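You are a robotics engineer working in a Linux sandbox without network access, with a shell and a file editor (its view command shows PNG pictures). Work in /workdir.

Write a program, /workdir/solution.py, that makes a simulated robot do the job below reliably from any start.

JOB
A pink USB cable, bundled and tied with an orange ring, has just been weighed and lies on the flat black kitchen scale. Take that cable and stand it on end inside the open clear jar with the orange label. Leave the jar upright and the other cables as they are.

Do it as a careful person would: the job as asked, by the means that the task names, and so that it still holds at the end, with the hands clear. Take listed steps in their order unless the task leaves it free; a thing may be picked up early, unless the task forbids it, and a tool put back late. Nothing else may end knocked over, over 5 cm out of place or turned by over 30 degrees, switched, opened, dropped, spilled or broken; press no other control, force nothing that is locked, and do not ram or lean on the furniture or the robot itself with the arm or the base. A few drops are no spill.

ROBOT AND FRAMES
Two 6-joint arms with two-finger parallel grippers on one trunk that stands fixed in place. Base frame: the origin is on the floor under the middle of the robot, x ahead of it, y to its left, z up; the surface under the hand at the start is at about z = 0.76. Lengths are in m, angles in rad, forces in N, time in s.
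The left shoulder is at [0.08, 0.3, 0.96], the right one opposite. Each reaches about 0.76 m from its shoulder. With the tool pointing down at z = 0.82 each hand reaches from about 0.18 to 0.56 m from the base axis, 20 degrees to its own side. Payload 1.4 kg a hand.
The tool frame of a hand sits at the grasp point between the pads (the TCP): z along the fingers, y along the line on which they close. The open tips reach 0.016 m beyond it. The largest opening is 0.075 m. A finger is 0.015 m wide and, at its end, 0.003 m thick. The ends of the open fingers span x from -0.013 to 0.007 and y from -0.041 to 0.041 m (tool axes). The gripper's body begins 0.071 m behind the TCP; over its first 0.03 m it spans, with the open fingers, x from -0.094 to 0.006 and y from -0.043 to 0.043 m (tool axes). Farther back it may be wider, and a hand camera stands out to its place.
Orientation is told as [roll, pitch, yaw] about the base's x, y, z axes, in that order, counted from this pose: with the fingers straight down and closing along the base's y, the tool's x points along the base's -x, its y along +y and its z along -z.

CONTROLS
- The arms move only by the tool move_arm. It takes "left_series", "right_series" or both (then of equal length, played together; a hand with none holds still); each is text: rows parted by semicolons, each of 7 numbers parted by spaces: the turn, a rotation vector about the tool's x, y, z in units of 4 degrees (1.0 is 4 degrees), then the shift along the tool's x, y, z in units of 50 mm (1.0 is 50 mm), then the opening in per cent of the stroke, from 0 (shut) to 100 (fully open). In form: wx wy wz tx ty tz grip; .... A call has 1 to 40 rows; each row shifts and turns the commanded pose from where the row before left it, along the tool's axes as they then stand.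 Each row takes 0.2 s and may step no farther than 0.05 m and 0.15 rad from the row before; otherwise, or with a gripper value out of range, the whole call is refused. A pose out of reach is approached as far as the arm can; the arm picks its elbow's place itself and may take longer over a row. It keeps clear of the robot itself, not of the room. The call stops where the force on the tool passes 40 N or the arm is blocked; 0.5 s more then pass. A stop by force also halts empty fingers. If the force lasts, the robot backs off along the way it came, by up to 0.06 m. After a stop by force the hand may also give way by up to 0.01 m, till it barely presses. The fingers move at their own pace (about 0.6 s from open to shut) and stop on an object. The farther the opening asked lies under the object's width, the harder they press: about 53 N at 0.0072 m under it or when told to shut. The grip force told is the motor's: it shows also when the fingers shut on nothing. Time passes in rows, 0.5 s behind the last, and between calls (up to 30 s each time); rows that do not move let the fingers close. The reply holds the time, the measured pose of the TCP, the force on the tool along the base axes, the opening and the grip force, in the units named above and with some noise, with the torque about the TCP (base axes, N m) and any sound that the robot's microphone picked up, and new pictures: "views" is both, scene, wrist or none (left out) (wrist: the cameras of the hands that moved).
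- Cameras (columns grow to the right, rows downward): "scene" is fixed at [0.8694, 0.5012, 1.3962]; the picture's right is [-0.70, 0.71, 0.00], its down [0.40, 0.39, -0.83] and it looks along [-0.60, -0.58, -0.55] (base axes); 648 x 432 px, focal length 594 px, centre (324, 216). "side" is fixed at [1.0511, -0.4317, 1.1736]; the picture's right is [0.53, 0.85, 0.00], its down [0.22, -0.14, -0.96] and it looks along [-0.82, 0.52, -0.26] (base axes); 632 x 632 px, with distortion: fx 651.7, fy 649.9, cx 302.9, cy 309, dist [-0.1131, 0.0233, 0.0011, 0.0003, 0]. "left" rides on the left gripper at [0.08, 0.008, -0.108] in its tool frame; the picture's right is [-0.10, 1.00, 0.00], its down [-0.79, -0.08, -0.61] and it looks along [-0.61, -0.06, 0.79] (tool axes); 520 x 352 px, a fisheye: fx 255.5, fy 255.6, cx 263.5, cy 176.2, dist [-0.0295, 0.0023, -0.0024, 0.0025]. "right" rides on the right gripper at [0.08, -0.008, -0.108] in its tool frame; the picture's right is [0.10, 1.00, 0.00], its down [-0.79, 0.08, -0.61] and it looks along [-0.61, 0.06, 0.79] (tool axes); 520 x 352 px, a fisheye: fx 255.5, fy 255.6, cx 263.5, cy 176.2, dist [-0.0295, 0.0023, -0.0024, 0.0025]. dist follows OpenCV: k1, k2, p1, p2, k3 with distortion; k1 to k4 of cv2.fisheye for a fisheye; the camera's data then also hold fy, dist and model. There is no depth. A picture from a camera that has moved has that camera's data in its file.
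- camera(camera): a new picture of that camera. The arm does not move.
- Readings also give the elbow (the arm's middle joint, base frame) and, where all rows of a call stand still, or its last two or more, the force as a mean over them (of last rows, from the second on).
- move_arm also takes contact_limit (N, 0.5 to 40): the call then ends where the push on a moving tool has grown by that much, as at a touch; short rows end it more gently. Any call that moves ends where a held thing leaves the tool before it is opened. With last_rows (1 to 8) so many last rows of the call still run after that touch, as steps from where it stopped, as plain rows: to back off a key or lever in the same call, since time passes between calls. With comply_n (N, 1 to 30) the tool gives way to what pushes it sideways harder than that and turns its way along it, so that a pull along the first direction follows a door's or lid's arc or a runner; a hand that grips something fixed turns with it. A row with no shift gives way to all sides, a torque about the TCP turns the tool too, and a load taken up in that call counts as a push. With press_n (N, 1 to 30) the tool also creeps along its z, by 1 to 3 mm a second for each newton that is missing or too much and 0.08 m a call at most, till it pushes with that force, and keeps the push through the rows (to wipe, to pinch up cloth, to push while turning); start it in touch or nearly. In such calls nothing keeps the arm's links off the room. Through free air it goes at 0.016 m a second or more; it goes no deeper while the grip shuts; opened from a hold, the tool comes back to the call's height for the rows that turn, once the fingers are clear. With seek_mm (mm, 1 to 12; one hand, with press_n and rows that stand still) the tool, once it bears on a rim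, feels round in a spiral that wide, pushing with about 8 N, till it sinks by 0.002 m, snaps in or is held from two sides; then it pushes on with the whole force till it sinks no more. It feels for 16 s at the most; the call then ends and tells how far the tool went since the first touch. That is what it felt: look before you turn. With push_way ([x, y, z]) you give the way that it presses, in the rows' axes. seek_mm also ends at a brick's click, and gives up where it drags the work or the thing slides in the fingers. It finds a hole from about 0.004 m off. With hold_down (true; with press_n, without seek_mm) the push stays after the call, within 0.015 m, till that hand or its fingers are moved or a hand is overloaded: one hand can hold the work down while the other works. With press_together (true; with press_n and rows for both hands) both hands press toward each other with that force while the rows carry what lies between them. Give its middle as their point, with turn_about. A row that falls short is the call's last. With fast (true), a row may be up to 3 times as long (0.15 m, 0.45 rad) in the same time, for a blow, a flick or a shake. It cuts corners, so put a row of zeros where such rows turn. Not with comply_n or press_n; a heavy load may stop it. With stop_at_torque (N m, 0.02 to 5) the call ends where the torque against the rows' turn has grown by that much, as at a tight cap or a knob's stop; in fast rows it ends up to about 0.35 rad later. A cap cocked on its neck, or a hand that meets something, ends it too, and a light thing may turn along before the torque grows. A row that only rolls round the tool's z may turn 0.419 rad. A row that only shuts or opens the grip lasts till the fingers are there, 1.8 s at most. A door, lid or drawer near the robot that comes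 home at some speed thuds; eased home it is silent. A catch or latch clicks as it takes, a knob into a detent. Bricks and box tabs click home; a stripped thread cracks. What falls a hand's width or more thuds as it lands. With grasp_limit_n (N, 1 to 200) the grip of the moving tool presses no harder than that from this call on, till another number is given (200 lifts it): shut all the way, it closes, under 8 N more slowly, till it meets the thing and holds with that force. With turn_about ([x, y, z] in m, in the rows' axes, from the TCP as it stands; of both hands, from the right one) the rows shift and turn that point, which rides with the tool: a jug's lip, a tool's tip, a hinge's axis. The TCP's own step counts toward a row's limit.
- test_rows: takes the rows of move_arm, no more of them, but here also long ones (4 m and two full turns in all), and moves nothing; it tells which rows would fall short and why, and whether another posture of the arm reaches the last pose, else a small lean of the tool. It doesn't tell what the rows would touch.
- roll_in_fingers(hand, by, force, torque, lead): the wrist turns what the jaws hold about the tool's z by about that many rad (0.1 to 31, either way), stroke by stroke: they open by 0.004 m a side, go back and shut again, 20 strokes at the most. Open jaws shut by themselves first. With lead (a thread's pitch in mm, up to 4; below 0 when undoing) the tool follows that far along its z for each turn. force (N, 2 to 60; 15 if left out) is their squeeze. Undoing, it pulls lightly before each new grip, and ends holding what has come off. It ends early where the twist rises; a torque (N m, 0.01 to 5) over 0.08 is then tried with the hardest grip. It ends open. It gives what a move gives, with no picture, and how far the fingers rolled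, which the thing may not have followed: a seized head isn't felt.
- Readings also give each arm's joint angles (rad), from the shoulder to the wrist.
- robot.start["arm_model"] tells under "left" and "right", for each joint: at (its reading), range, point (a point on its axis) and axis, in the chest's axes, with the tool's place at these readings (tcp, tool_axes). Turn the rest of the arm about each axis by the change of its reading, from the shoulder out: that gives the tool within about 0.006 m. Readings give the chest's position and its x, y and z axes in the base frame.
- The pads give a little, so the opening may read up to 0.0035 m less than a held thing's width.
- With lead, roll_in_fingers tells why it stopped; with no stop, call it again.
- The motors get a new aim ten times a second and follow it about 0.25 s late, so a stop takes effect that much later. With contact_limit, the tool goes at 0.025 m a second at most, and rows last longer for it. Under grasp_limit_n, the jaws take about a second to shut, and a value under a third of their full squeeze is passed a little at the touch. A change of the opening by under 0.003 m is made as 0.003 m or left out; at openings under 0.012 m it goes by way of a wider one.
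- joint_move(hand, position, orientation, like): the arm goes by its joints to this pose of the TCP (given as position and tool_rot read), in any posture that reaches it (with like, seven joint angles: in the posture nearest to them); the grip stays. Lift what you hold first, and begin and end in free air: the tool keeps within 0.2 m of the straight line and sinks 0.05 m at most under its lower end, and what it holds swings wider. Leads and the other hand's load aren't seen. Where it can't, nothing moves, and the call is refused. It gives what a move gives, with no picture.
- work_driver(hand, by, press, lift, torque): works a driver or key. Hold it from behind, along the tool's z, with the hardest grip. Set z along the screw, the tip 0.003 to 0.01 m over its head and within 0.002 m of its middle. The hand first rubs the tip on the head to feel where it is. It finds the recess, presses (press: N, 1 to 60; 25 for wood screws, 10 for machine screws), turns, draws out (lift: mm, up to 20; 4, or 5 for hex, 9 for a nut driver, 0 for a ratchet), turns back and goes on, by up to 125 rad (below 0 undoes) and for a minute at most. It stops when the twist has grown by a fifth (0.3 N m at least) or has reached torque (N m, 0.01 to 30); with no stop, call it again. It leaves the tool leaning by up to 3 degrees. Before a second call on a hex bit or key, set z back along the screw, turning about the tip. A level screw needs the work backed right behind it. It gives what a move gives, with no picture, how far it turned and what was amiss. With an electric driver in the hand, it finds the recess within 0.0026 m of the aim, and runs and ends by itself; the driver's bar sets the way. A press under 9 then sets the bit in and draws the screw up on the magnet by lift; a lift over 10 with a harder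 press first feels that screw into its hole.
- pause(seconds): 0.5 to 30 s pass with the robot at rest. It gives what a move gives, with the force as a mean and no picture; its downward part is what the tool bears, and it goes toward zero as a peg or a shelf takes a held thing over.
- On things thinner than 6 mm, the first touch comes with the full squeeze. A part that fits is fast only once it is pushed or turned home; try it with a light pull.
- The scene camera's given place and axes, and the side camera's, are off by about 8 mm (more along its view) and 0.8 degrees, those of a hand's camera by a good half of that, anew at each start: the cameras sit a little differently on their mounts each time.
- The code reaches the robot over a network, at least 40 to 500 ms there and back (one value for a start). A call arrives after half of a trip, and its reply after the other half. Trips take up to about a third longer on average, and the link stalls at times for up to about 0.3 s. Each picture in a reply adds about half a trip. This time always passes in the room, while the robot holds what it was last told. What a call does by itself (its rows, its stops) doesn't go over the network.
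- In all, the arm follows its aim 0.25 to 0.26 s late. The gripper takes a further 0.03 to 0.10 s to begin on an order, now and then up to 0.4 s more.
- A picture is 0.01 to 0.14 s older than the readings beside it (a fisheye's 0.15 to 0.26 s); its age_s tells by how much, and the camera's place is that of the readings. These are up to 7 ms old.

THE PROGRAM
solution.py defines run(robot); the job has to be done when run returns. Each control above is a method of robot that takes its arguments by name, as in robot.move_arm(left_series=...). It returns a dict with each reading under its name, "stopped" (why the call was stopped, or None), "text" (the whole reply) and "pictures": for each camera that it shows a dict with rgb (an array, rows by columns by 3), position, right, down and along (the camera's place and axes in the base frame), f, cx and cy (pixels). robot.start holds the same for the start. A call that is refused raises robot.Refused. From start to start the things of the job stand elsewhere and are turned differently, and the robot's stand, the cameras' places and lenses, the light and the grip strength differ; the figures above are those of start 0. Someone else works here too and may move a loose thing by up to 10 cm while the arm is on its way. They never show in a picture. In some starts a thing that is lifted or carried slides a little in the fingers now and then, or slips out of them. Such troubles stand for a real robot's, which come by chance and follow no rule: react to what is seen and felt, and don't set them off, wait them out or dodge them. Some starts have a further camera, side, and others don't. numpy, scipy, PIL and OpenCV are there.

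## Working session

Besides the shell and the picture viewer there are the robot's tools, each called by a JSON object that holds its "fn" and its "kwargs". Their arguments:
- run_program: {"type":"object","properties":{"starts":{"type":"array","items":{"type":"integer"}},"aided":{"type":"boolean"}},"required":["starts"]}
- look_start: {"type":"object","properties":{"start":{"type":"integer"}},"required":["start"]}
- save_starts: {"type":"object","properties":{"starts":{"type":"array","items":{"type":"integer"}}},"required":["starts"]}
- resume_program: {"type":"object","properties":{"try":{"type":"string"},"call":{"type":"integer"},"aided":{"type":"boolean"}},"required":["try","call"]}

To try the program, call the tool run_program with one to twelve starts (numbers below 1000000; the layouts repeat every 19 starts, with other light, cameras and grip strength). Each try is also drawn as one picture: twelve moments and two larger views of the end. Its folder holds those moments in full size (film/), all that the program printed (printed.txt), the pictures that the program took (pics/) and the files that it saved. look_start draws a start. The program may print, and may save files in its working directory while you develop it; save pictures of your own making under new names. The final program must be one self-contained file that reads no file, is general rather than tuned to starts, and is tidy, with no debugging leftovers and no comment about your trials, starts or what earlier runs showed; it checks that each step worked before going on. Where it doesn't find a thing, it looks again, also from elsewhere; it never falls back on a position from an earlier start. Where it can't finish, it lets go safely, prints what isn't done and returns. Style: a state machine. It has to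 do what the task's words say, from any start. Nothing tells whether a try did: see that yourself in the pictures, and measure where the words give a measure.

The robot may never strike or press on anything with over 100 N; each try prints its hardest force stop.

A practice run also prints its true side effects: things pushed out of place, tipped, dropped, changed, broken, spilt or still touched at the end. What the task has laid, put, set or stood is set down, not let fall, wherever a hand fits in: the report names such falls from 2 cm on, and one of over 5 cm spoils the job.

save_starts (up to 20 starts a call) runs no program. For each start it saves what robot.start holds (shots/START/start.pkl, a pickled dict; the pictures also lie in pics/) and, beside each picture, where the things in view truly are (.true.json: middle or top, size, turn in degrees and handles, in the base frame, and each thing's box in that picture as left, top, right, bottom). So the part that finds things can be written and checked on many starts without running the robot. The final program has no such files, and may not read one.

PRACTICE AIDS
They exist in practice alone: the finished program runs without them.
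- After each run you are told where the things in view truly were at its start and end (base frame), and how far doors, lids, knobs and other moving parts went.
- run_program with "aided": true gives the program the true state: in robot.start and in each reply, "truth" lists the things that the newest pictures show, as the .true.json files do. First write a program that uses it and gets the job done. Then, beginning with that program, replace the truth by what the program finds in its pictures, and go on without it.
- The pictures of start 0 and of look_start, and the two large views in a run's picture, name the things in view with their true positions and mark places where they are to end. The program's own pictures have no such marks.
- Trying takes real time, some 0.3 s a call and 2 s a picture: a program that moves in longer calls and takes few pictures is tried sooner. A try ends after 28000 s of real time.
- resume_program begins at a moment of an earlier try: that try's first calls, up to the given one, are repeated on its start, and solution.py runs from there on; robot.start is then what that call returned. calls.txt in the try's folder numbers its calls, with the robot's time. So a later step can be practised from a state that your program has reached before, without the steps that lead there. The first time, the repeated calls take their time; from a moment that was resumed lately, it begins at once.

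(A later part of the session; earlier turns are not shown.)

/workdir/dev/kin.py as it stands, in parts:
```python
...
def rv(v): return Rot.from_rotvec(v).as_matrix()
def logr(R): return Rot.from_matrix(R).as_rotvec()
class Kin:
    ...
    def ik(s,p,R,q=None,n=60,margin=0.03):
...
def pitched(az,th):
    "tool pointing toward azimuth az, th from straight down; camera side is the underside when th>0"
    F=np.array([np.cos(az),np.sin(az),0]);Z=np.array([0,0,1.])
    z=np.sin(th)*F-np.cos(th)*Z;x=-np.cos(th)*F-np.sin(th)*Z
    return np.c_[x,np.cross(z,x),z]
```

```bash
cd /workdir/dev; cat > base.py <<'EOF'
import pickle, cv2
LOG=[]
def rot_of(rpy):
    return Rot.from_euler('xyz',rpy).as_matrix()@np.diag([-1.,1,-1])
class Arm:
    def __init__(s,robot,side):
        s.r=robot;s.side=side;s.k=Kin(robot.start,side);s.upd(robot.start)
        s.cp,s.cR=s.p.copy(),s.R.copy();s.grip=100
    def upd(s,o):
        s.o=o;s.p=np.array(o[s.side+'_position']);s.R=rot_of(o[s.side+'_tool_rot']);s.q=np.array(o[s.side+'_joint angles'])[s.k.idx]
    def rows(s,p,R,grip,step=0.03,turn=0.12):
        w=logr(s.cR.T@R);n=max(1,int(np.ceil(max(np.linalg.norm(p-s.cp)/step,np.linalg.norm(w)/turn))))
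        out=[];Rc=s.cR
        for i in range(n):
            t=Rc.T@(p-s.cp)/n;out.append(' '.join('%.5f'%v for v in [*(w/n/np.radians(4)),*(t/0.05),grip]));Rc=Rc@rv(w/n)
        return out
    def go(s,p=None,R=None,grip=None,step=0.03,still=0,tag='',**kw):
        p=s.cp if p is None else np.array(p,float);R=s.cR if R is None else R
        if grip is not None: s.grip=grip
        rows=s.rows(p,R,s.grip,step)+['0 0 0 0 0 0 %g'%s.grip]*still
        for i in range(0,len(rows),40):
            o=s.r.move_arm(**{s.side+'_series':';'.join(rows[i:i+40])},**{'views':'none',**kw})
        s.cp,s.cR=p,R;s.upd(o)
        print(f"{tag} {s.side} t={o['time']} cmd {np.round(p,4)} err mm {np.round((s.p-p)*1000,1)} rot deg {np.round(np.degrees(logr(s.R@R.T)),1)} F {o[s.side+'_force']} gap {o[s.side+'_finger_gap']} {o[s.side+'_finger_force']} q {np.round(np.degrees(s.q))} stop {o['stopped']}")
        return o
def snap(robot,cam,tag):
    o=robot.camera(camera=cam);LOG.append((tag,cam,o));pickle.dump(LOG,open('log.pkl','wb'));return o
def things(o):
    t=o['truth'];t=t['things'] if isinstance(t,dict) else t
    return {x['name']:x for x in t}
EOF
cat > e1.py <<'EOF'
d=np.radians
def run(robot):
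    T=things(robot.start);c=np.array(T['pink tied USB cable']['centre']);j=np.array(T['clear cable jar']['centre'])
    Rr,L=Arm(robot,'right'),Arm(robot,'left')
    for i in range(3): o=Rr.go(tag='still')
    print(o['text']);print(o.keys())
    Rr.go(Rr.cp+[0,0,0.06]);Rr.go(still=2)
    Rr.go([c[0],c[1]-0.02,0.95],pitched(-np.pi/2,d(-10)));o=snap(robot,'right','above');print(o['text'],o.keys())
    for i in range(3): Rr.go(tag='still')
    print(robot.test_rows(right_series='0 0 0 0 0 1 100;0 0 0 0 4 0 100')['text'])
    Rr.go([c[0],c[1],0.87]);snap(robot,'right','mid')
    Rr.go([c[0],c[1],0.82]);snap(robot,'right','low');snap(robot,'side','low');snap(robot,'scene','low')
    Rr.go([c[0],c[1]-0.05,0.95]);snap(robot,'right','up')
    az=np.arctan2(j[1]-0.3,j[0]-0.06);F=np.array([np.cos(az),np.sin(az),0])
    L.go(L.cp+[-0.02,0,0.1])
    L.go(np.r_[j[:2],1.02]-0.1*F,pitched(az,d(35)));snap(robot,'left','far')
    L.go(np.r_[j[:2],1.02]);snap(robot,'left','top')
    L.go(np.r_[j[:2],0.96],grip=30);snap(robot,'left','mid')
    L.go(np.r_[j[:2],0.92]);snap(robot,'left','low');snap(robot,'side','low');snap(robot,'scene','low')
    L.go(np.r_[j[:2],1.0])
EOF
cat > mk.sh <<'EOF'
#!/bin/bash
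cd /workdir/dev; cat kin.py base.py $1 > ../solution.py
EOF
chmod +x mk.sh; ./mk.sh e1.py
```

```text
(no output)
```

{"fn": "run_program", "kwargs": {"starts": [0], "aided": true}}

```text
start 0: the program ran to its end; ended at 33 s after 31 calls; force stops 0; side effects: none; picture: runs/002_start0/film.png
truly, at the start (base frame, m): pink tied USB cable middle [0.517, -0.149, 0.785], turned -90.0 degrees; clear cable jar middle [0.534, 0.206, 0.828], turned -128.0 degrees; kitchen scale tare button middle [0.414, -0.205, 0.779], slid to -0.0 (shut 0.0, open 0.002); kitchen scale middle [0.5, -0.15, 0.769], turned -90.0 degrees; copper wool tip cleaner middle [0.67, 0.143, 0.776], turned -90.0 degrees; holder jaw middle [0.704, 0.218, 0.776], slid to -0.0 (shut 0.0, open 0.03); circuit board holder middle [0.705, 0.217, 0.769], turned -112.0 degrees; rosin dish middle [0.711, 0.273, 0.763], turned -90.0 degrees; glass dipping dish middle [0.7, -0.185, 0.77], turned -90.0 degrees; green small USB plug middle [0.637, -0.084, 0.764], turned -122.0 degrees; soldering iron cord middle [0.745, -0.319, 0.768]; loose orange rubber ring middle [0.707, -0.125, 0.761]; copper wire spool middle [0.759, 0.364, 0.775], turned -90.0 degrees; green wide USB plug middle [0.641, -0.005, 0.763], turned 114.0 degrees; green untied USB cable middle [0.689, -0.05, 0.764]; paste pot lid middle [0.801, 0.266, 0.784], turned -90.0 degrees
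truly, at the end (base frame, m): pink tied USB cable middle [0.517, -0.149, 0.785], turned -90.0 degrees; clear cable jar middle [0.534, 0.206, 0.828], turned -128.0 degrees; kitchen scale middle [0.5, -0.15, 0.769], turned -90.0 degrees; kitchen scale tare button middle [0.414, -0.205, 0.779], slid to -0.0 (shut 0.0, open 0.002); green small USB plug middle [0.637, -0.084, 0.764], turned -122.0 degrees; glass dipping dish middle [0.7, -0.185, 0.77], turned -90.0 degrees; copper wool tip cleaner middle [0.67, 0.143, 0.776], turned -90.0 degrees; holder jaw middle [0.704, 0.218, 0.776], slid to -0.0 (shut 0.0, open 0.03); loose orange rubber ring middle [0.707, -0.125, 0.761]; circuit board holder middle [0.705, 0.217, 0.769], turned -112.0 degrees; rosin dish middle [0.711, 0.273, 0.763], turned -90.0 degrees; green untied USB cable middle [0.689, -0.05, 0.764]; green wide USB plug middle [0.641, -0.005, 0.763], turned 114.0 degrees; blue small USB plug middle [0.754, -0.125, 0.764], turned -112.0 degrees; soldering iron cord middle [0.745, -0.319, 0.768]; blue wide USB plug middle [0.744, -0.047, 0.764], turned 124.0 degrees
truly, parts that move: kitchen scale tare button slides from 0 (shut) to 2 (open) mm: -0 at the start, -0 to -0 on the way, -0 at the end; holder jaw slides from 0 (shut) to 30 (open) mm: -0 at the start, -0 to -0 on the way, -0 at the end
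 right t=5.7 cmd [ 0.3933 -0.302   0.9445] err mm [-1.6 -0.1 -6.5] rot deg [ 0.   0.8 -0.1] F [0.3, -0.2, -1.6] gap 0.075 0.0 q [-0. 25. 84. 73. 90. -0.] stop None
 right t=9.4 cmd [ 0.517 -0.169  0.95 ] err mm [-0.1 -2.2  2.3] rot deg [-0.1  0.  -0. ] F [-11.3, -1.9, -2.8] gap 0.075 0.1 q [ 7. 46. 49. 84. 80. 97.] stop None
taken dict_keys(['stopped', 'text', 'taken', 'truth', 'pictures'])
still right t=10.9 cmd [ 0.517 -0.169  0.95 ] err mm [-0.1 -2.   2.4] rot deg [-0.1 -0.1  0.1] F [-5.8, -1.3, -1.5] gap 0.075 0.1 q [ 7. 46. 49. 84. 80. 97.] stop None
still right t=12.0 cmd [ 0.517 -0.169  0.95 ] err mm [-0.1 -2.   2.5] rot deg [-0.1 -0.1  0.1] F [-6.7, -1.8, -1.4] gap 0.075 0.1 q [ 7. 46. 49. 84. 80. 97.] stop None
still right t=13.0 cmd [ 0.517 -0.169  0.95 ] err mm [ 0.  -1.9  2.5] rot deg [-0.1 -0.1  0.1] F [-5.4, -0.9, -2.3] gap 0.075 0.1 q [ 7. 46. 49. 84. 80. 97.] stop None
right hand would fall short: row 2 (row 2: joint 4 at its end (1 is at the shoulder); short by 0.155 m and 0.0 rad; no clear posture reaches the last pose from here)
 right t=14.8 cmd [ 0.517 -0.149  0.87 ] err mm [ 1.9 -0.7  7.9] rot deg [ 0.1 -0.6  0.1] F [4.9, 0.1, 2.4] gap 0.075 0.1 q [ 10.  46.  65.  66.  80. 100.] stop None
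 right t=16.5 cmd [ 0.517 -0.149  0.82 ] err mm [3.8 0.3 8.9] rot deg [ 0.1 -0.6  0.1] F [2.0, 0.4, 1.8] gap 0.075 0.0 q [ 10.  50.  71.  57.  80. 100.] stop None
 right t=19.9 cmd [ 0.517 -0.199  0.95 ] err mm [ -2.4   0.8 -12. ] rot deg [-0.4  1.7 -0.1] F [-4.2, 0.6, -3.8] gap 0.075 0.1 q [ 4. 46. 52. 83. 80. 94.] stop None
 left t=22.1 cmd [0.3782 0.3008 0.9852] err mm [-1.3 -0.3 -5.3] rot deg [ 0.   0.9 -0. ] F [-0.3, 0.8, -2.1] gap 0.075 0.1 q [-0. 20. 81. 80. 90. -0.] stop None
 left t=24.1 cmd [0.4359 0.2255 1.02  ] err mm [ 0.4 -0.1 -2.1] rot deg [0.1 0.6 0.1] F [5.7, -0.3, 3.0] gap 0.075 0.1 q [11.  3. 97. 46. 90.  0.] stop None
 left t=26.2 cmd [0.534 0.206 1.02 ] err mm [-0.7  1.2  2. ] rot deg [-0.1 -0.6  0.1] F [-8.8, 1.9, -5.2] gap 0.075 0.0 q [11. 25. 69. 50. 90.  0.] stop None
 left t=28.1 cmd [0.534 0.206 0.96 ] err mm [-0.3  0.8  0.9] rot deg [0.  0.1 0.1] F [4.2, -1.2, 1.3] gap 0.0223 0.1 q [11. 25. 83. 37. 90.  0.] stop None
 left t=29.8 cmd [0.534 0.206 0.92 ] err mm [1.9 0.8 6.5] rot deg [-0.1 -0.7  0.2] F [0.2, -0.6, 2.2] gap 0.0223 0.0 q [11. 25. 90. 29. 90.  0.] stop None
 left t=32.7 cmd [0.534 0.206 1.   ] err mm [-0.1  0.6 -9.3] rot deg [0.2 0.9 0.2] F [-4.9, 1.6, -3.5] gap 0.0223 0.2 q [11. 25. 75. 46. 90.  0.] stop None
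```

```bash
cd /workdir; ls runs runs/002_start0 runs/002_start0/pics runs/002_start0/film; cat runs/002_start0/printed.txt | cut -c1-220 | head -32; head -8 runs/002_start0/calls.txt | cut -c1-200
cat > dev/mont.py <<'EOF'
import sys,cv2,numpy as np
def mont(ims,out,cols=3,w=None,gamma=0.75):
    ims=[cv2.imread(i) if isinstance(i,str) else i for i in ims]
    w=w or ims[0].shape[1]
    ims=[cv2.resize(i,(w,int(i.shape[0]*w/i.shape[1])),interpolation=cv2.INTER_CUBIC if w>i.shape[1] else cv2.INTER_AREA) for i in ims]
    rows=[]
    for r in range(0,len(ims),cols):
        row=ims[r:r+cols];h=max(i.shape[0] for i in row)
        row=[np.vstack([i,np.zeros((h-i.shape[0],w,3),np.uint8)]) for i in row]
        while len(row)<cols: row.append(np.zeros((h,w,3),np.uint8))
        rows.append(np.hstack(row))
    cv2.imwrite(out,(255*(np.vstack(rows)/255.)**gamma).astype(np.uint8))
if __name__=='__main__':
    mont(sys.argv[3:],'/workdir/v/a.png',int(sys.argv[1]),int(sys.argv[2]))
EOF
python3 dev/mont.py 2 780 $(ls runs/002_start0/pics/*right.png | tail -4) $(ls runs/002_start0/pics/*left.png | tail -4)
```

```text
runs:
002_start0

runs/002_start0:
calls.txt
film
film.png
log.pkl
pics
printed.txt
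solution.py

runs/002_start0/film:
00_0s.png
01_6s.png
02_6s.png
03_11s.png
04_16s.png
05_18s.png
06_18s.png
07_24s.png
08_30s.png
09_31s.png
10_31s.png
11_33s.png

runs/002_start0/pics:
000_left.json
000_left.png
000_right.json
000_right.png
000_scene.json
000_scene.png
000_side.json
000_side.png
008_right.json
008_right.png
015_right.json
015_right.png
018_right.json
018_right.png
019_side.json
019_side.png
020_scene.json
020_scene.png
022_right.json
022_right.png
026_left.json
026_left.png
028_left.json
028_left.png
030_left.json
030_left.png
033_left.json
033_left.png
034_side.json
034_side.png
035_scene.json
035_scene.png
still right t=0.9 cmd [ 0.3933 -0.302   0.8845] err mm [ 0.  -0.3  0. ] rot deg [-0.  -0.  -0.1] F [0.2, 0.4, -0.3] gap 0.075 0.0 q [-0. 27. 94. 61. 90. -0.] stop None
still right t=2.0 cmd [ 0.3933 -0.302   0.8845] err mm [ 0.  -0.3  0. ] rot deg [-0.  -0.  -0.1] F [-0.2, -0.8, 0.1] gap 0.075 0.2 q [-0. 27. 94. 61. 90. -0.] stop None
still right t=3.1 cmd [ 0.3933 -0.302   0.8845] err mm [ 0.  -0.3  0. ] rot deg [-0.  -0.  -0.1] F [0.6, -0.2, -0.5] gap 0.075 0.1 q [-0. 27. 94. 61. 90. -0.] stop None
time: 3.1
left_position: [0.3982, 0.3011, 0.8852]
left_tool_rot: [-0.007, -0.007, 0.0]
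left_force: [-0.1, 0.0, -0.1]
left_mean force: [0.27, 0.0, 0.18]
left_ft_torque: [-0.02, 0.03, 0.02]
left_finger_gap: 0.075
left_finger_force: 0.1
left_joint angles: [-0.005, 0.464, 0.0, 1.627, 1.044, 1.564, -0.005]
left_elbow: [0.1981, 0.3009, 1.1959]
right_position: [0.3933, -0.3023, 0.8845]
right_tool_rot: [0.0, 0.014, -0.002]
right_force: [0.6, -0.2, -0.5]
right_mean force: [-0.07, -0.2, -0.04]
right_ft_torque: [0.0, 0.01, -0.01]
right_finger_gap: 0.075
right_finger_force: 0.1
right_joint angles: [-0.005, 0.468, 0.0, 1.632, 1.056, 1.571, -0.005]
right_elbow: [0.1989, -0.3012, 1.1961]
right joints allow a turn about the tool's z of: [2.094, -2.094]
chest position: [0.0, 0.0, 0.9601]
chest axes: [[1.0, 0.0, 0.0], [0.0, 1.0, 0.0], [0.0, 0.0, 1.0]]
dict_keys(['stopped', 'text', 'time', 'left_position', 'left_tool_rot', 'left_force', 'left_mean force', 'left_ft_torque', 'left_finger_gap', 'left_finger_force', 'left_joint angles', 'left_elbow', 'right_position', 'rig
 right t=4.3 cmd [ 0.3933 -0.302   0.9445] err mm [-1.6  0.4 -6.7] rot deg [0.  0.8 0. ] F [-2.9, -0.9, -2.7] gap 0.075 0.0 q [-0. 25. 84. 73. 90. -0.] stop None
 right t=5.7 cmd [ 0.3933 -0.302   0.9445] err mm [-1.6 -0.1 -6.5] rot deg [ 0.   0.8 -0.1] F [0.3, -0.2, -1.6] gap 0.075 0.0 q [-0. 25. 84. 73. 90. -0.] stop None
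 right t=9.4 cmd [ 0.517 -0.169  0.95 ] err mm [-0.1 -2.2  2.3] rot deg [-0.1  0.  -0. ] F [-11.3, -1.9, -2.8] gap 0.075 0.1 q [ 7. 46. 49. 84. 80. 97.] stop None
taken dict_keys(['stopped', 'text', 'taken', 'truth', 'pictures'])
still right t=10.9 cmd [ 0.517 -0.169  0.95 ] err mm [-0.1 -2.   2.4] rot deg [-0.1 -0.1  0.1] F [-5.8, -1.3, -1.5] gap 0.075 0.1 q [ 7. 46. 49. 84. 80. 97.] stop None
still right t=12.0 cmd [ 0.517 -0.169  0.95 ] err mm [-0.1 -2.   2.5] rot deg [-0.1 -0.1  0.1] F [-6.7, -1.8, -1.4] gap 0.075 0.1 q [ 7. 46. 49. 84. 80. 97.] stop None
1 0.9 s move_arm
2 2.0 s move_arm
3 3.1 s move_arm
4 4.3 s move_arm
5 5.7 s move_arm
6 9.4 s move_arm
7 9.7 s camera
8 10.9 s move_arm
```

View /workdir/v/a.png

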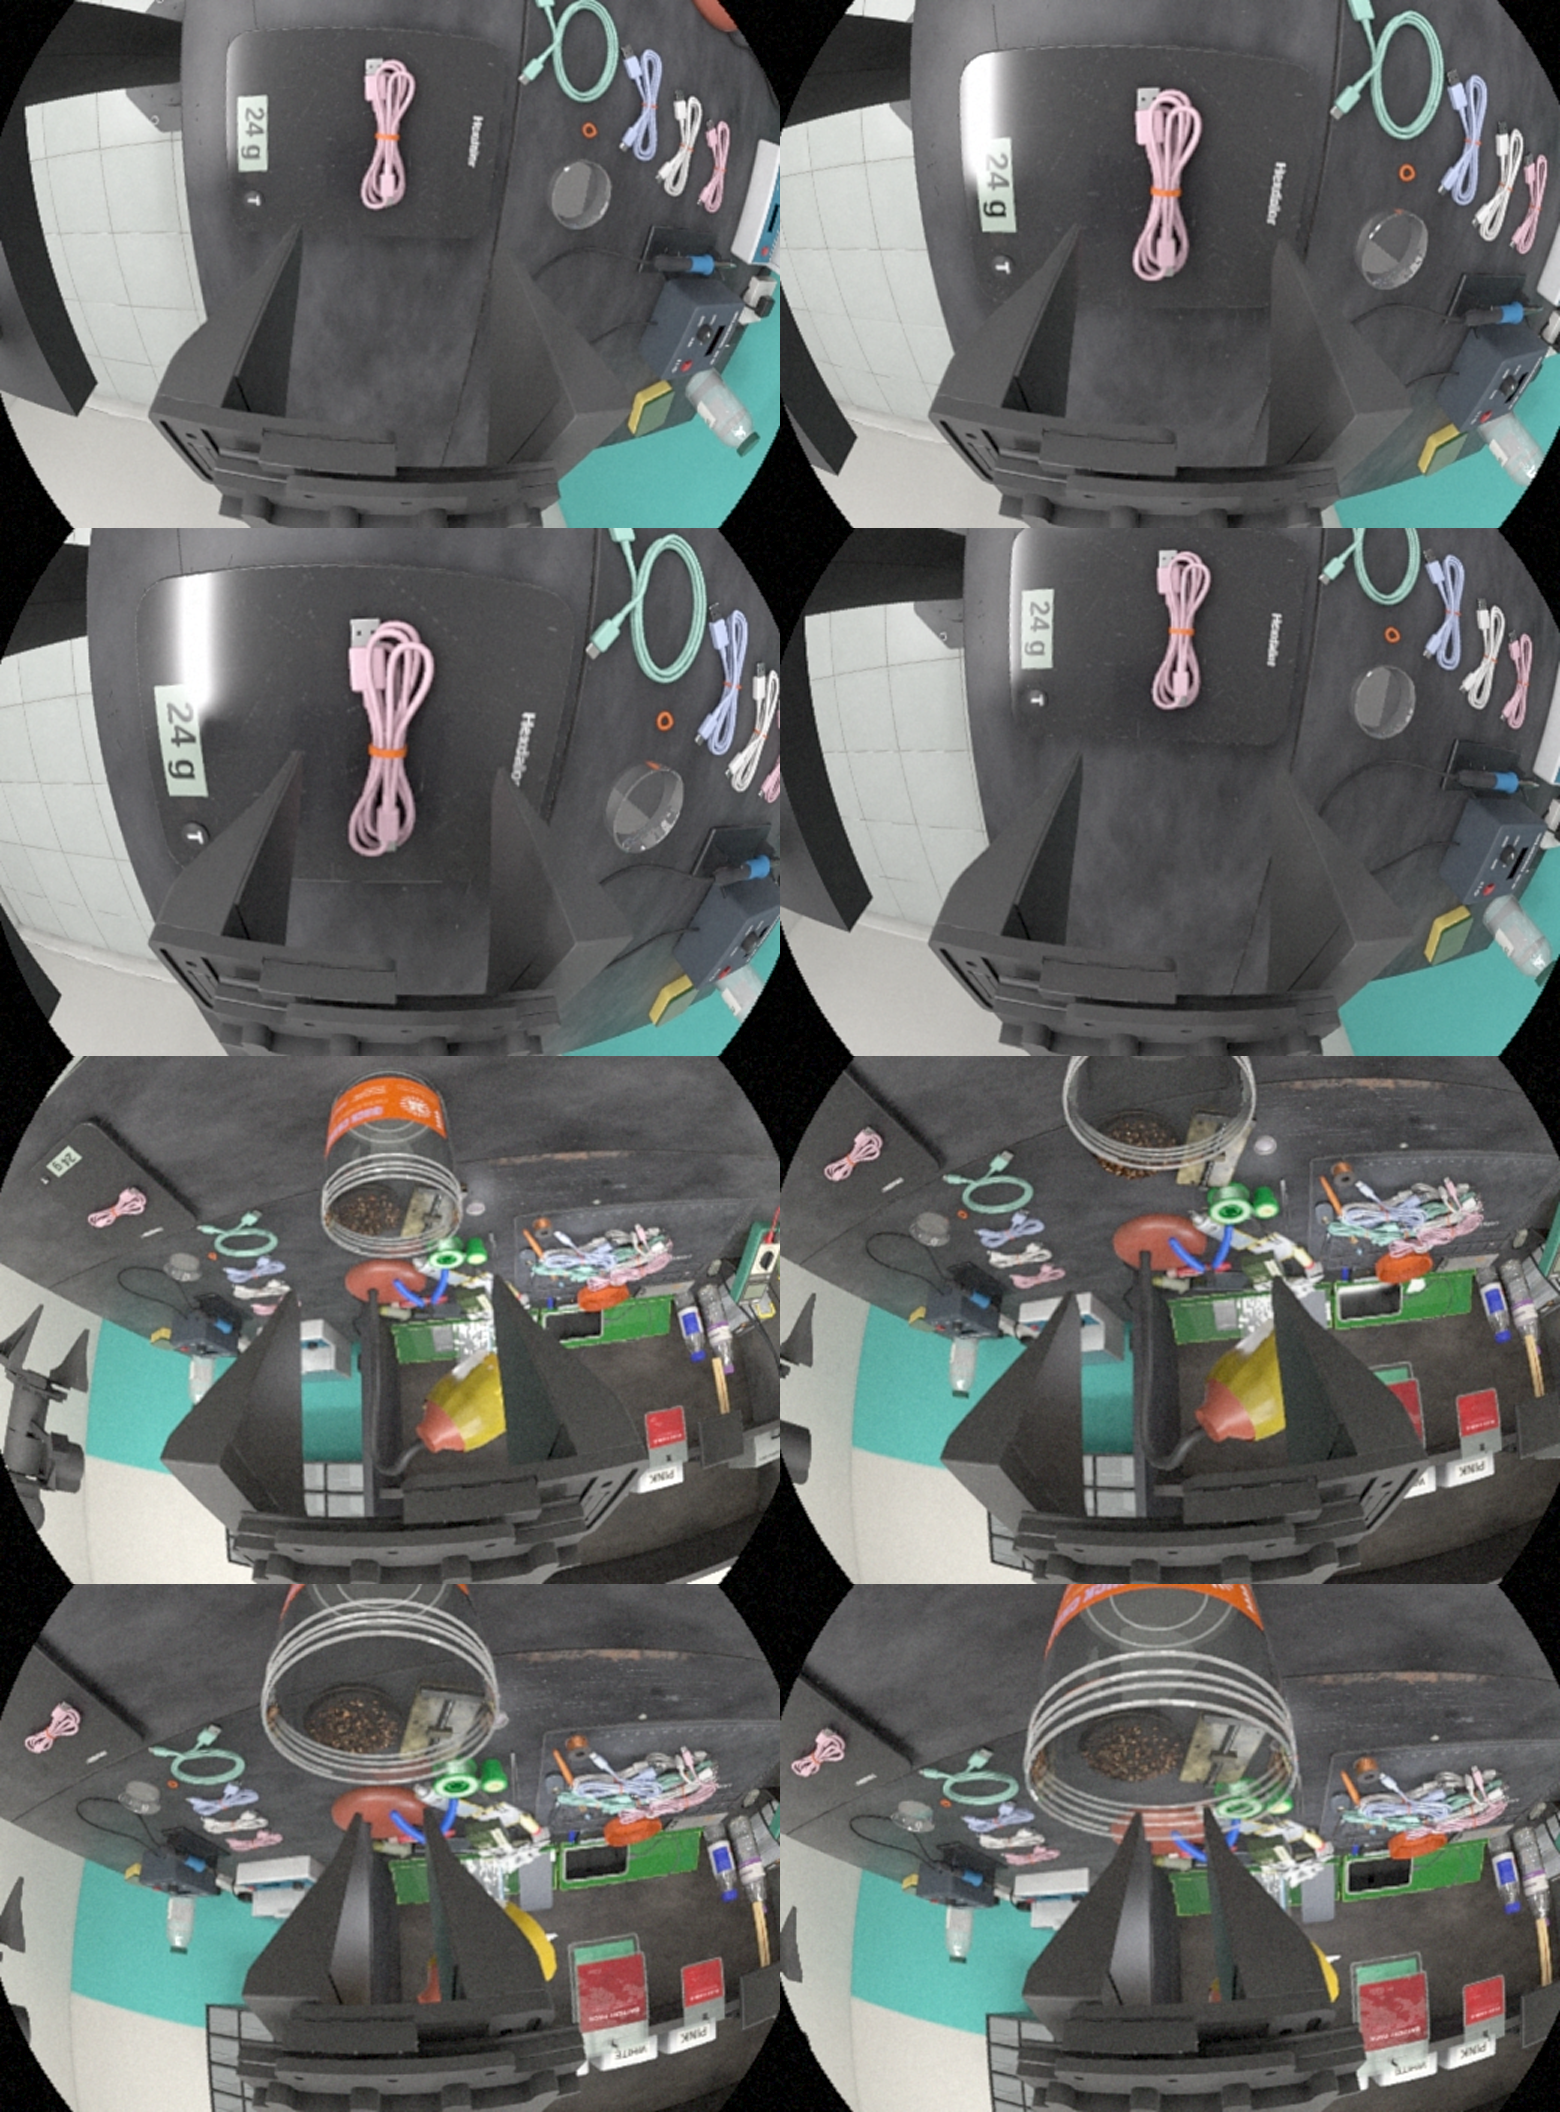

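```bash
cd /workdir/dev; cat > cam.py <<'EOF'
import numpy as np, cv2
class Cam:
    def __init__(s,pic):
        s.rgb=pic['rgb'];s.p=np.array(pic['position'],float)
        u,_,vt=np.linalg.svd(np.c_[pic['right'],pic['down'],pic['along']]);s.R=u@vt
        s.f=np.array([pic['f'],pic.get('fy',pic['f'])]);s.c=np.array([pic['cx'],pic['cy']])
        s.fish=pic.get('model')=='fisheye';s.d=np.array(pic.get('dist',[0]*5),float)
    def project(s,P):
        Q=(np.asarray(P,float)-s.p)@s.R
        if s.fish:
            r=np.hypot(Q[...,0],Q[...,1])+1e-12;t=np.arctan2(r,Q[...,2]);t2=t*t;k=s.d
            xy=Q[...,:2]*(t*(1+t2*(k[0]+t2*(k[1]+t2*(k[2]+t2*k[3]))))/r)[...,None]
        else:
            z=np.maximum(Q[...,2],1e-3);x,y=Q[...,0]/z,Q[...,1]/z;r2=np.minimum(x*x+y*y,2);k1,k2,p1,p2,k3=s.d
            g=1+r2*(k1+r2*(k2+r2*k3));xy=np.stack([x*g+2*p1*x*y+p2*(r2+2*x*x),y*g+p1*(r2+2*y*y)+2*p2*x*y],-1)
        return xy*s.f+s.c
    def rays(s,uv):
        m=(np.asarray(uv,float)-s.c)/s.f
        if s.fish:
            r=np.hypot(m[...,0],m[...,1])+1e-12;t=r.copy();k=s.d
            for _ in range(8):
                t2=t*t;t=r/(1+t2*(k[0]+t2*(k[1]+t2*(k[2]+t2*k[3]))))
            v=np.concatenate([m*(np.sin(t)/r)[...,None],np.cos(t)[...,None]],-1)
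        else:
            x,y=m[...,0],m[...,1];k1,k2,p1,p2,k3=s.d
            for _ in range(8):
                r2=x*x+y*y;g=1+r2*(k1+r2*(k2+r2*k3));x,y=(m[...,0]-2*p1*x*y-p2*(r2+2*x*x))/g,(m[...,1]-p1*(r2+2*y*y)-2*p2*x*y)/g
            v=np.stack([x,y,np.ones_like(x)],-1);v/=np.linalg.norm(v,axis=-1,keepdims=True)
        return v@s.R.T
    def on_plane(s,uv,z):
        v=s.rays(uv);return s.p+v*((z-s.p[2])/v[...,2])[...,None]
def circle(c,r,z,n=60):
    a=np.linspace(0,2*np.pi,n,endpoint=False);return np.c_[c[0]+r*np.cos(a),c[1]+r*np.sin(a),np.full(n,z)]
EOF
cat > o1.py <<'EOF'
from cam import *; import pickle; from mont import mont
L=pickle.load(open('../runs/002_start0/log.pkl','rb'))
ims=[]
for tag,c,o in L:
    C=Cam(o['pictures'][c]);k=3
    im=cv2.resize(C.rgb[:,:,::-1],None,fx=k,fy=k,interpolation=cv2.INTER_CUBIC)
    def dots(P,col):
        for u in C.project(P): cv2.circle(im,tuple(((u+0.5)*k).astype(int)),2,col,-1)
    dots(circle([0.534,0.206],0.05,0.897),(0,255,0));dots(circle([0.534,0.206],0.05,0.76),(0,255,0))
    dots([[0.517+a*0.019,-0.149+b*0.0585,0.785] for a in np.linspace(-1,1,7) for b in (-1,0,1)],(0,255,0))
    dots([[0.5+a*0.11,-0.15+b*0.085,0.778] for a in np.linspace(-1,1,15) for b in (-1,1)]+[[0.414,-0.205,0.78]],(0,255,255))
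    print(tag,c)
    if (c,tag) in [('right','above'),('right','low'),('left','far'),('left','low')]: ims.append(im[:750,250:1250])
    if c=='side': ims.append(im[700:1700,0:1000] if len(ims)<3 else im[700:1700,896:1896])
mont(ims,'../v/a.png',3,650)
EOF
python3 o1.py
```

```text
above right
mid right
low right
low side
low scene
up right
far left
top left
mid left
low left
low side
low scene
```

View /workdir/v/a.png

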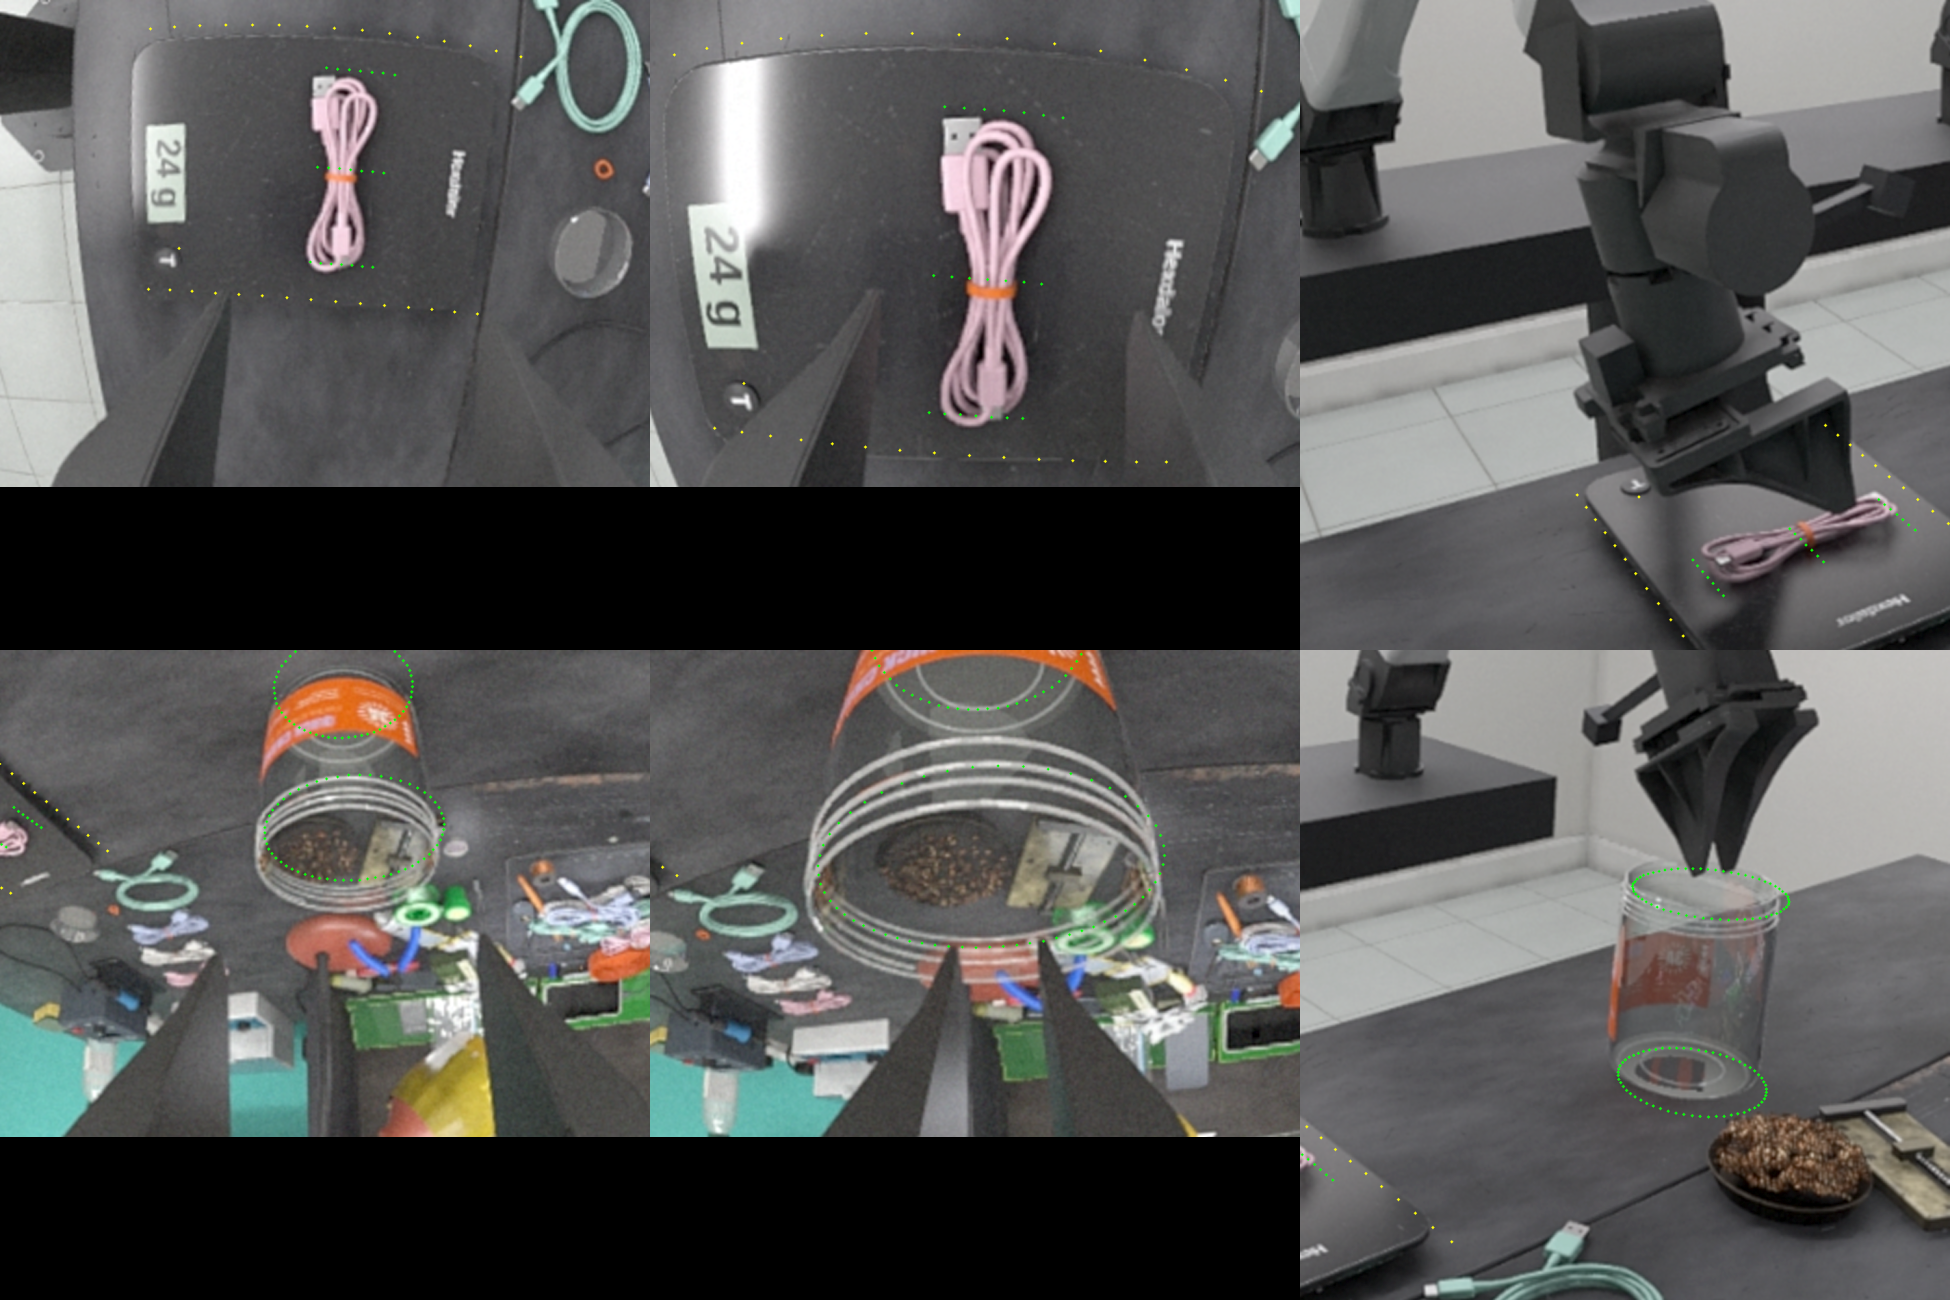

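```bash
cd /workdir/dev; cat > o2.py <<'EOF'
from cam import *; import pickle
from kin import *
L=pickle.load(open('../runs/002_start0/log.pkl','rb'))
st=pickle.load(open('../shots/0/start.pkl','rb'))
def rot_of(rpy): return Rot.from_euler('xyz',rpy).as_matrix()@np.diag([-1.,1,-1])
for side,pts in (('right',[(300,228),(148,412),(212,320),(290,415),(232,408),(520,262),(630,425),(575,415)]),('left',[(300,1290-1056),(160,1456-1056),(303,1420-1056),(498,1272-1056),(650,1456-1056)])):
    C=Cam(st['pictures'][side]);R=rot_of(st[side+'_tool_rot']);p=np.array(st[side+'_position'])
    o=R.T@(C.p-p);print(side,o, np.round(R.T@C.R,3).T)
    for u in pts:
        v=R.T@C.rays(np.array(u)/1.5);print(u,np.round(o+v*(0.007-o[0])/v[0],4))
EOF
python3 o2.py
cat > hand.py <<'EOF'
from kin import *
from scipy.optimize import minimize
st=pickle.load(open('../shots/0/start.pkl','rb'))
K={a:Kin(st,a) for a in('left','right')};d=np.radians
def left_of(p,R,beta,s):
    z=-np.cos(beta)*R[:,0]+s*np.sin(beta)*R[:,1];x=-np.sin(beta)*R[:,0]-s*np.cos(beta)*R[:,1]
    return p+R@[0.038,0,0.01],np.c_[x,np.cross(z,x),z]
def margin(k,q):
    m=np.minimum(q-k.lo,k.hi-q); m[2]=(q[2]-d(15))*0.7; return m.min()
rng=np.random.default_rng(0)
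for p in ([0.45,-0.08,1.0],[0.48,-0.1,0.98]):
  p=np.array(p)
  for s in (1,-1):
    res=[]
    for az in range(-30,91,15):
      for th in range(0,91,15):
        for roll in range(-150,181,30):
            R=pitched(d(az),d(th))@rv([0,0,d(roll)])
            q,e=K['right'].ik(p,R,n=25)
            if e>1e-3 or margin(K['right'],q)<d(12): continue
            pl,Rl=left_of(p,R,d(25),s);ql,el=K['left'].ik(pl,Rl,n=25)
            if el>1e-3: continue
            res.append((round(np.degrees(min(margin(K['right'],q),margin(K['left'],ql)))),az,th,roll,np.round(np.degrees(q)),np.round(np.degrees(ql)),np.round(R[:,0],2),np.round(Rl[:,2],2)))
    res.sort(key=lambda r:-r[0]);print(p,s,len(res))
    for r in res[:6]: print('  ',*r)
EOF
time python3 hand.py
```

```text
right [ 0.07970709 -0.0074     -0.10709463] [[ 0.096  0.995 -0.001]
 [-0.786  0.075 -0.614]
 [-0.611  0.06   0.79 ]]
(300, 228) [ 0.007  -0.0336  0.0034]
(148, 412) [ 0.007  -0.0562 -0.0741]
(212, 320) [ 0.007  -0.0492 -0.0432]
(290, 415) [ 0.007  -0.0228 -0.0679]
(232, 408) [ 0.007  -0.036  -0.0683]
(520, 262) [ 0.007   0.0429 -0.0065]
(630, 425) [ 0.007   0.0591 -0.0718]
(575, 415) [ 0.007   0.0431 -0.0668]
left [ 0.07993713  0.00743497 -0.10931695] [[-0.099  0.995 -0.001]
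 [-0.786 -0.079 -0.613]
 [-0.61  -0.06   0.79 ]]
(300, 234) [ 0.007  -0.0355  0.0082]
(160, 400) [ 0.007 -0.063 -0.066]
(303, 364) [ 0.007  -0.0229 -0.0525]
(498, 216) [0.007  0.0383 0.0092]
(650, 400) [ 0.007   0.0595 -0.0737]
[ 0.45 -0.08  1.  ] 1 29
   38 75 45 120 [12. 22. 89. 44. 51. 65.] [ 51.  13. 131. -50. 122.  47.] [-0.75  0.57  0.35] [ 0.95 -0.32 -0.06]
   36 75 60 120 [  9.  20. 103.  22.  38.  71.] [ 53.  13. 127. -45. 125.  33.] [-0.77  0.47  0.43] [ 0.95 -0.3  -0.08]
   35 60 45 120 [ 13.  13. 103.  29.  59.  83.] [ 42.  12. 132. -51.  99.  46.] [-0.57  0.74  0.35] [ 0.83 -0.55 -0.06]
   31 60 30 120 [17. 19. 86. 52. 70. 81.] [ 41.  15. 134. -57.  96.  60.] [-0.53  0.81  0.25] [ 0.82 -0.56 -0.04]
   29 90 60 120 [ 9. 34. 80. 52. 31. 47.] [ 60.  18. 119. -39. 147.  37.] [-0.87  0.25  0.43] [ 1.   -0.04 -0.08]
   29 90 60 150 [ 8. 31. 88. 48. 31. 75.] [ 48.  13. 100.  10. 115.  50.] [-0.5   0.43  0.75] [ 0.82 -0.29 -0.5 ]
[ 0.45 -0.08  1.  ] -1 7
   12 -15 90 90 [ 45.  17. 143. -71. 150.  90.] [ 22.  49.  62.  55.  26. 106.] [ 0.26  0.97 -0.  ] [-0.23 -0.88 -0.42]
   11 15 15 60 [25. 30. 63. 73. 93. 70.] [  38.   29.  136.  -77.   58. -104.] [-0.69  0.71 -0.13] [ 0.34 -0.94  0.02]
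   11 30 15 60 [24. 33. 58. 74. 89. 54.] [  47.   29.  137.  -77.   82. -105.] [-0.85  0.51 -0.13] [ 0.57 -0.82  0.02]
   11 45 15 90 [22. 31. 62. 73. 84. 68.] [  38.   20.  136.  -59.   59. -107.] [-0.71  0.71 -0.  ] [ 0.35 -0.93 -0.11]
   5 75 30 90 [17. 32. 65. 66. 65. 36.] [  56.   20.  130.  -48.  109. -113.] [-0.97  0.26 -0.  ] [ 0.78 -0.59 -0.21]
   2 90 45 90 [13. 37. 63. 67. 47. 18.] [  63.   25.  117.  -28.  132. -116.] [-1. -0. -0.] [ 0.91 -0.3  -0.3 ]
[ 0.48 -0.1   0.98] 1 31
   36 75 45 120 [ 8. 30. 83. 46. 49. 61.] [ 49.  23. 124. -52. 121.  47.] [-0.75  0.57  0.35] [ 0.95 -0.32 -0.06]
   35 60 45 120 [10. 20. 99. 29. 57. 80.] [ 41.  22. 125. -53.  98.  46.] [-0.57  0.74  0.35] [ 0.83 -0.55 -0.06]
   34 75 60 120 [ 6. 28. 96. 25. 36. 67.] [ 51.  22. 120. -47. 124.  33.] [-0.77  0.47  0.43] [ 0.95 -0.3  -0.08]
   31 60 60 120 [  7.  18. 113.   3.  46.  87.] [ 44.  20. 123. -49. 101.  31.] [-0.63  0.65  0.43] [ 0.84 -0.54 -0.08]
   29 60 30 120 [13. 25. 82. 51. 69. 77.] [ 40.  25. 127. -59.  96.  60.] [-0.53  0.81  0.25] [ 0.82 -0.56 -0.04]
   28 75 30 150 [11. 29. 78. 59. 63. 90.] [ 34.  21. 114. -28.  78.  61.] [-0.29  0.85  0.43] [ 0.66 -0.69 -0.29]
[ 0.48 -0.1   0.98] -1 4
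   12 15 15 60 [21. 35. 60. 71. 92. 66.] [  38.   38.  127.  -76.   57. -104.] [-0.69  0.71 -0.13] [ 0.34 -0.94  0.02]
   11 30 15 60 [20. 38. 55. 73. 88. 51.] [  46.   37.  128.  -77.   81. -105.] [-0.85  0.51 -0.13] [ 0.57 -0.82  0.02]
   11 45 15 90 [18. 36. 58. 72. 83. 64.] [  38.   30.  127.  -60.   59. -107.] [-0.71  0.71 -0.  ] [ 0.35 -0.93 -0.11]
   4 75 30 90 [14. 38. 59. 67. 64. 32.] [  54.   29.  123.  -49.  107. -114.] [-0.97  0.26 -0.  ] [ 0.78 -0.59 -0.21]
real	0m15.530s
user	0m15.621s
sys	0m0.060s
```

```bash
cd /workdir/dev; cat > mk.sh <<'EOF'
#!/bin/bash
cd /workdir/dev; cat kin.py cam.py base.py $1 > ../solution.py
EOF
cat >> base.py <<'EOF'
d=np.radians
def cab(o):
    t=things(o);c=t.get('pink tied USB cable');j=t.get('clear cable jar')
    return (c and {k:c[k] for k in ('centre','size','yaw','tilt','foot_top_z')}, j and (j['centre'],j['tilt']))
def settle(A,p,R,n=3,tol=0.002):
    for i in range(n):
        e=p-A.p;w=logr(R@A.R.T)
        if np.linalg.norm(e)<tol: break
        A.go(A.cp+e,rv(w)@A.cR,tag='  settle')
def left_of(p,R,beta,s=1,off=(0.038,0,0.01)):
    z=-np.cos(beta)*R[:,0]+s*np.sin(beta)*R[:,1];x=-np.sin(beta)*R[:,0]-s*np.cos(beta)*R[:,1]
    return p+R@np.array(off),np.c_[x,np.cross(z,x),z]
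def ring(C):
    f=C.rgb.astype(float)+5;r,g,b=f[...,0],f[...,1],f[...,2]
    pink=((r>1.1*g)&(b>1.03*g)&(r>90)).astype(np.uint8)
    pink=cv2.morphologyEx(pink,cv2.MORPH_OPEN,np.ones((2,2),np.uint8))
    m=((r>1.4*g)&(g>1.15*b)&(r>90)&(cv2.dilate(pink,np.ones((11,11),np.uint8))>0)).astype(np.uint8)
    n,l,st,ce=cv2.connectedComponentsWithStats(m);i=1+np.argmax(st[1:,4]);return ce[i]
EOF
cat > e2.py <<'EOF'
def run(robot):
    T=things(robot.start);c=np.array(T['pink tied USB cable']['centre']);j=np.array(T['clear cable jar']['centre'])
    A,L=Arm(robot,'right'),Arm(robot,'left')
    Rg=pitched(-np.pi/2,d(-5))
    A.go(A.cp+[0,0,0.04])
    A.go([c[0],c[1],0.90],Rg)
    A.go([c[0],c[1],0.82],grip=75);settle(A,np.array([c[0],c[1],0.825]),Rg)
    C=Cam(snap(robot,'right','pre')['pictures']['right']);g=C.on_plane(ring(C),0.79);print('ring',g)
    settle(A,np.array([g[0],g[1],0.815]),Rg,tol=0.001)
    A.go(still=8,press_n=2,tag='press');print(A.o['text'].split('left_position')[0],A.o['text'][-500:])
    print(cab(snap(robot,'right','down')));snap(robot,'side','down')
    A.cp=A.p.copy()
    A.go(A.cp+[0,0,0.003]);A.go(A.cp+[0,0,0.003])
    A.go(grip=0,still=3,tag='close');print(cab(snap(robot,'right','closed')))
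    A.go(A.cp+[0,0,0.05]);print(cab(snap(robot,'right','lifted')));print(cab(snap(robot,'side','lifted')))
    ph=np.array([0.48,-0.1,1.0]);Rh=pitched(d(60),d(45))@rv([0,0,d(120)])
    A.go(ph,Rh);settle(A,ph,Rh)
    pl,Rl=left_of(A.p,A.R,d(25))
    L.go(L.cp+[-0.05,0,0.13]);L.go(pl-0.1*Rl[:,2]+[0,0.1,0.03],Rl,grip=60)
    L.go(pl-0.07*Rl[:,2]);settle(L,pl-0.07*Rl[:,2],Rl)
    for k in('left','right','side'): print(cab(snap(robot,k,'h0')))
    L.go(pl);settle(L,pl,Rl)
    for k in('left','right','side'): print(cab(snap(robot,k,'h1')))
    L.go(grip=0,still=3,tag='close');A.go(grip=70,still=2,tag='open')
    A.go(A.cp-0.06*A.cR[:,2])
    for k in('left','right','side'): print(cab(snap(robot,k,'h2')))
    az=np.arctan2(j[1]-0.3,j[0]-0.06);Ri=pitched(az,d(25))
    L.go(L.cp-0.05*L.cR[:,2]+[0,0.05,0.03])
    L.go(np.r_[j[:2],1.03],Ri)
    for k in('left','side'): print(cab(snap(robot,k,'top')))
EOF
./mk.sh e2.py
```

```text
(no output)
```

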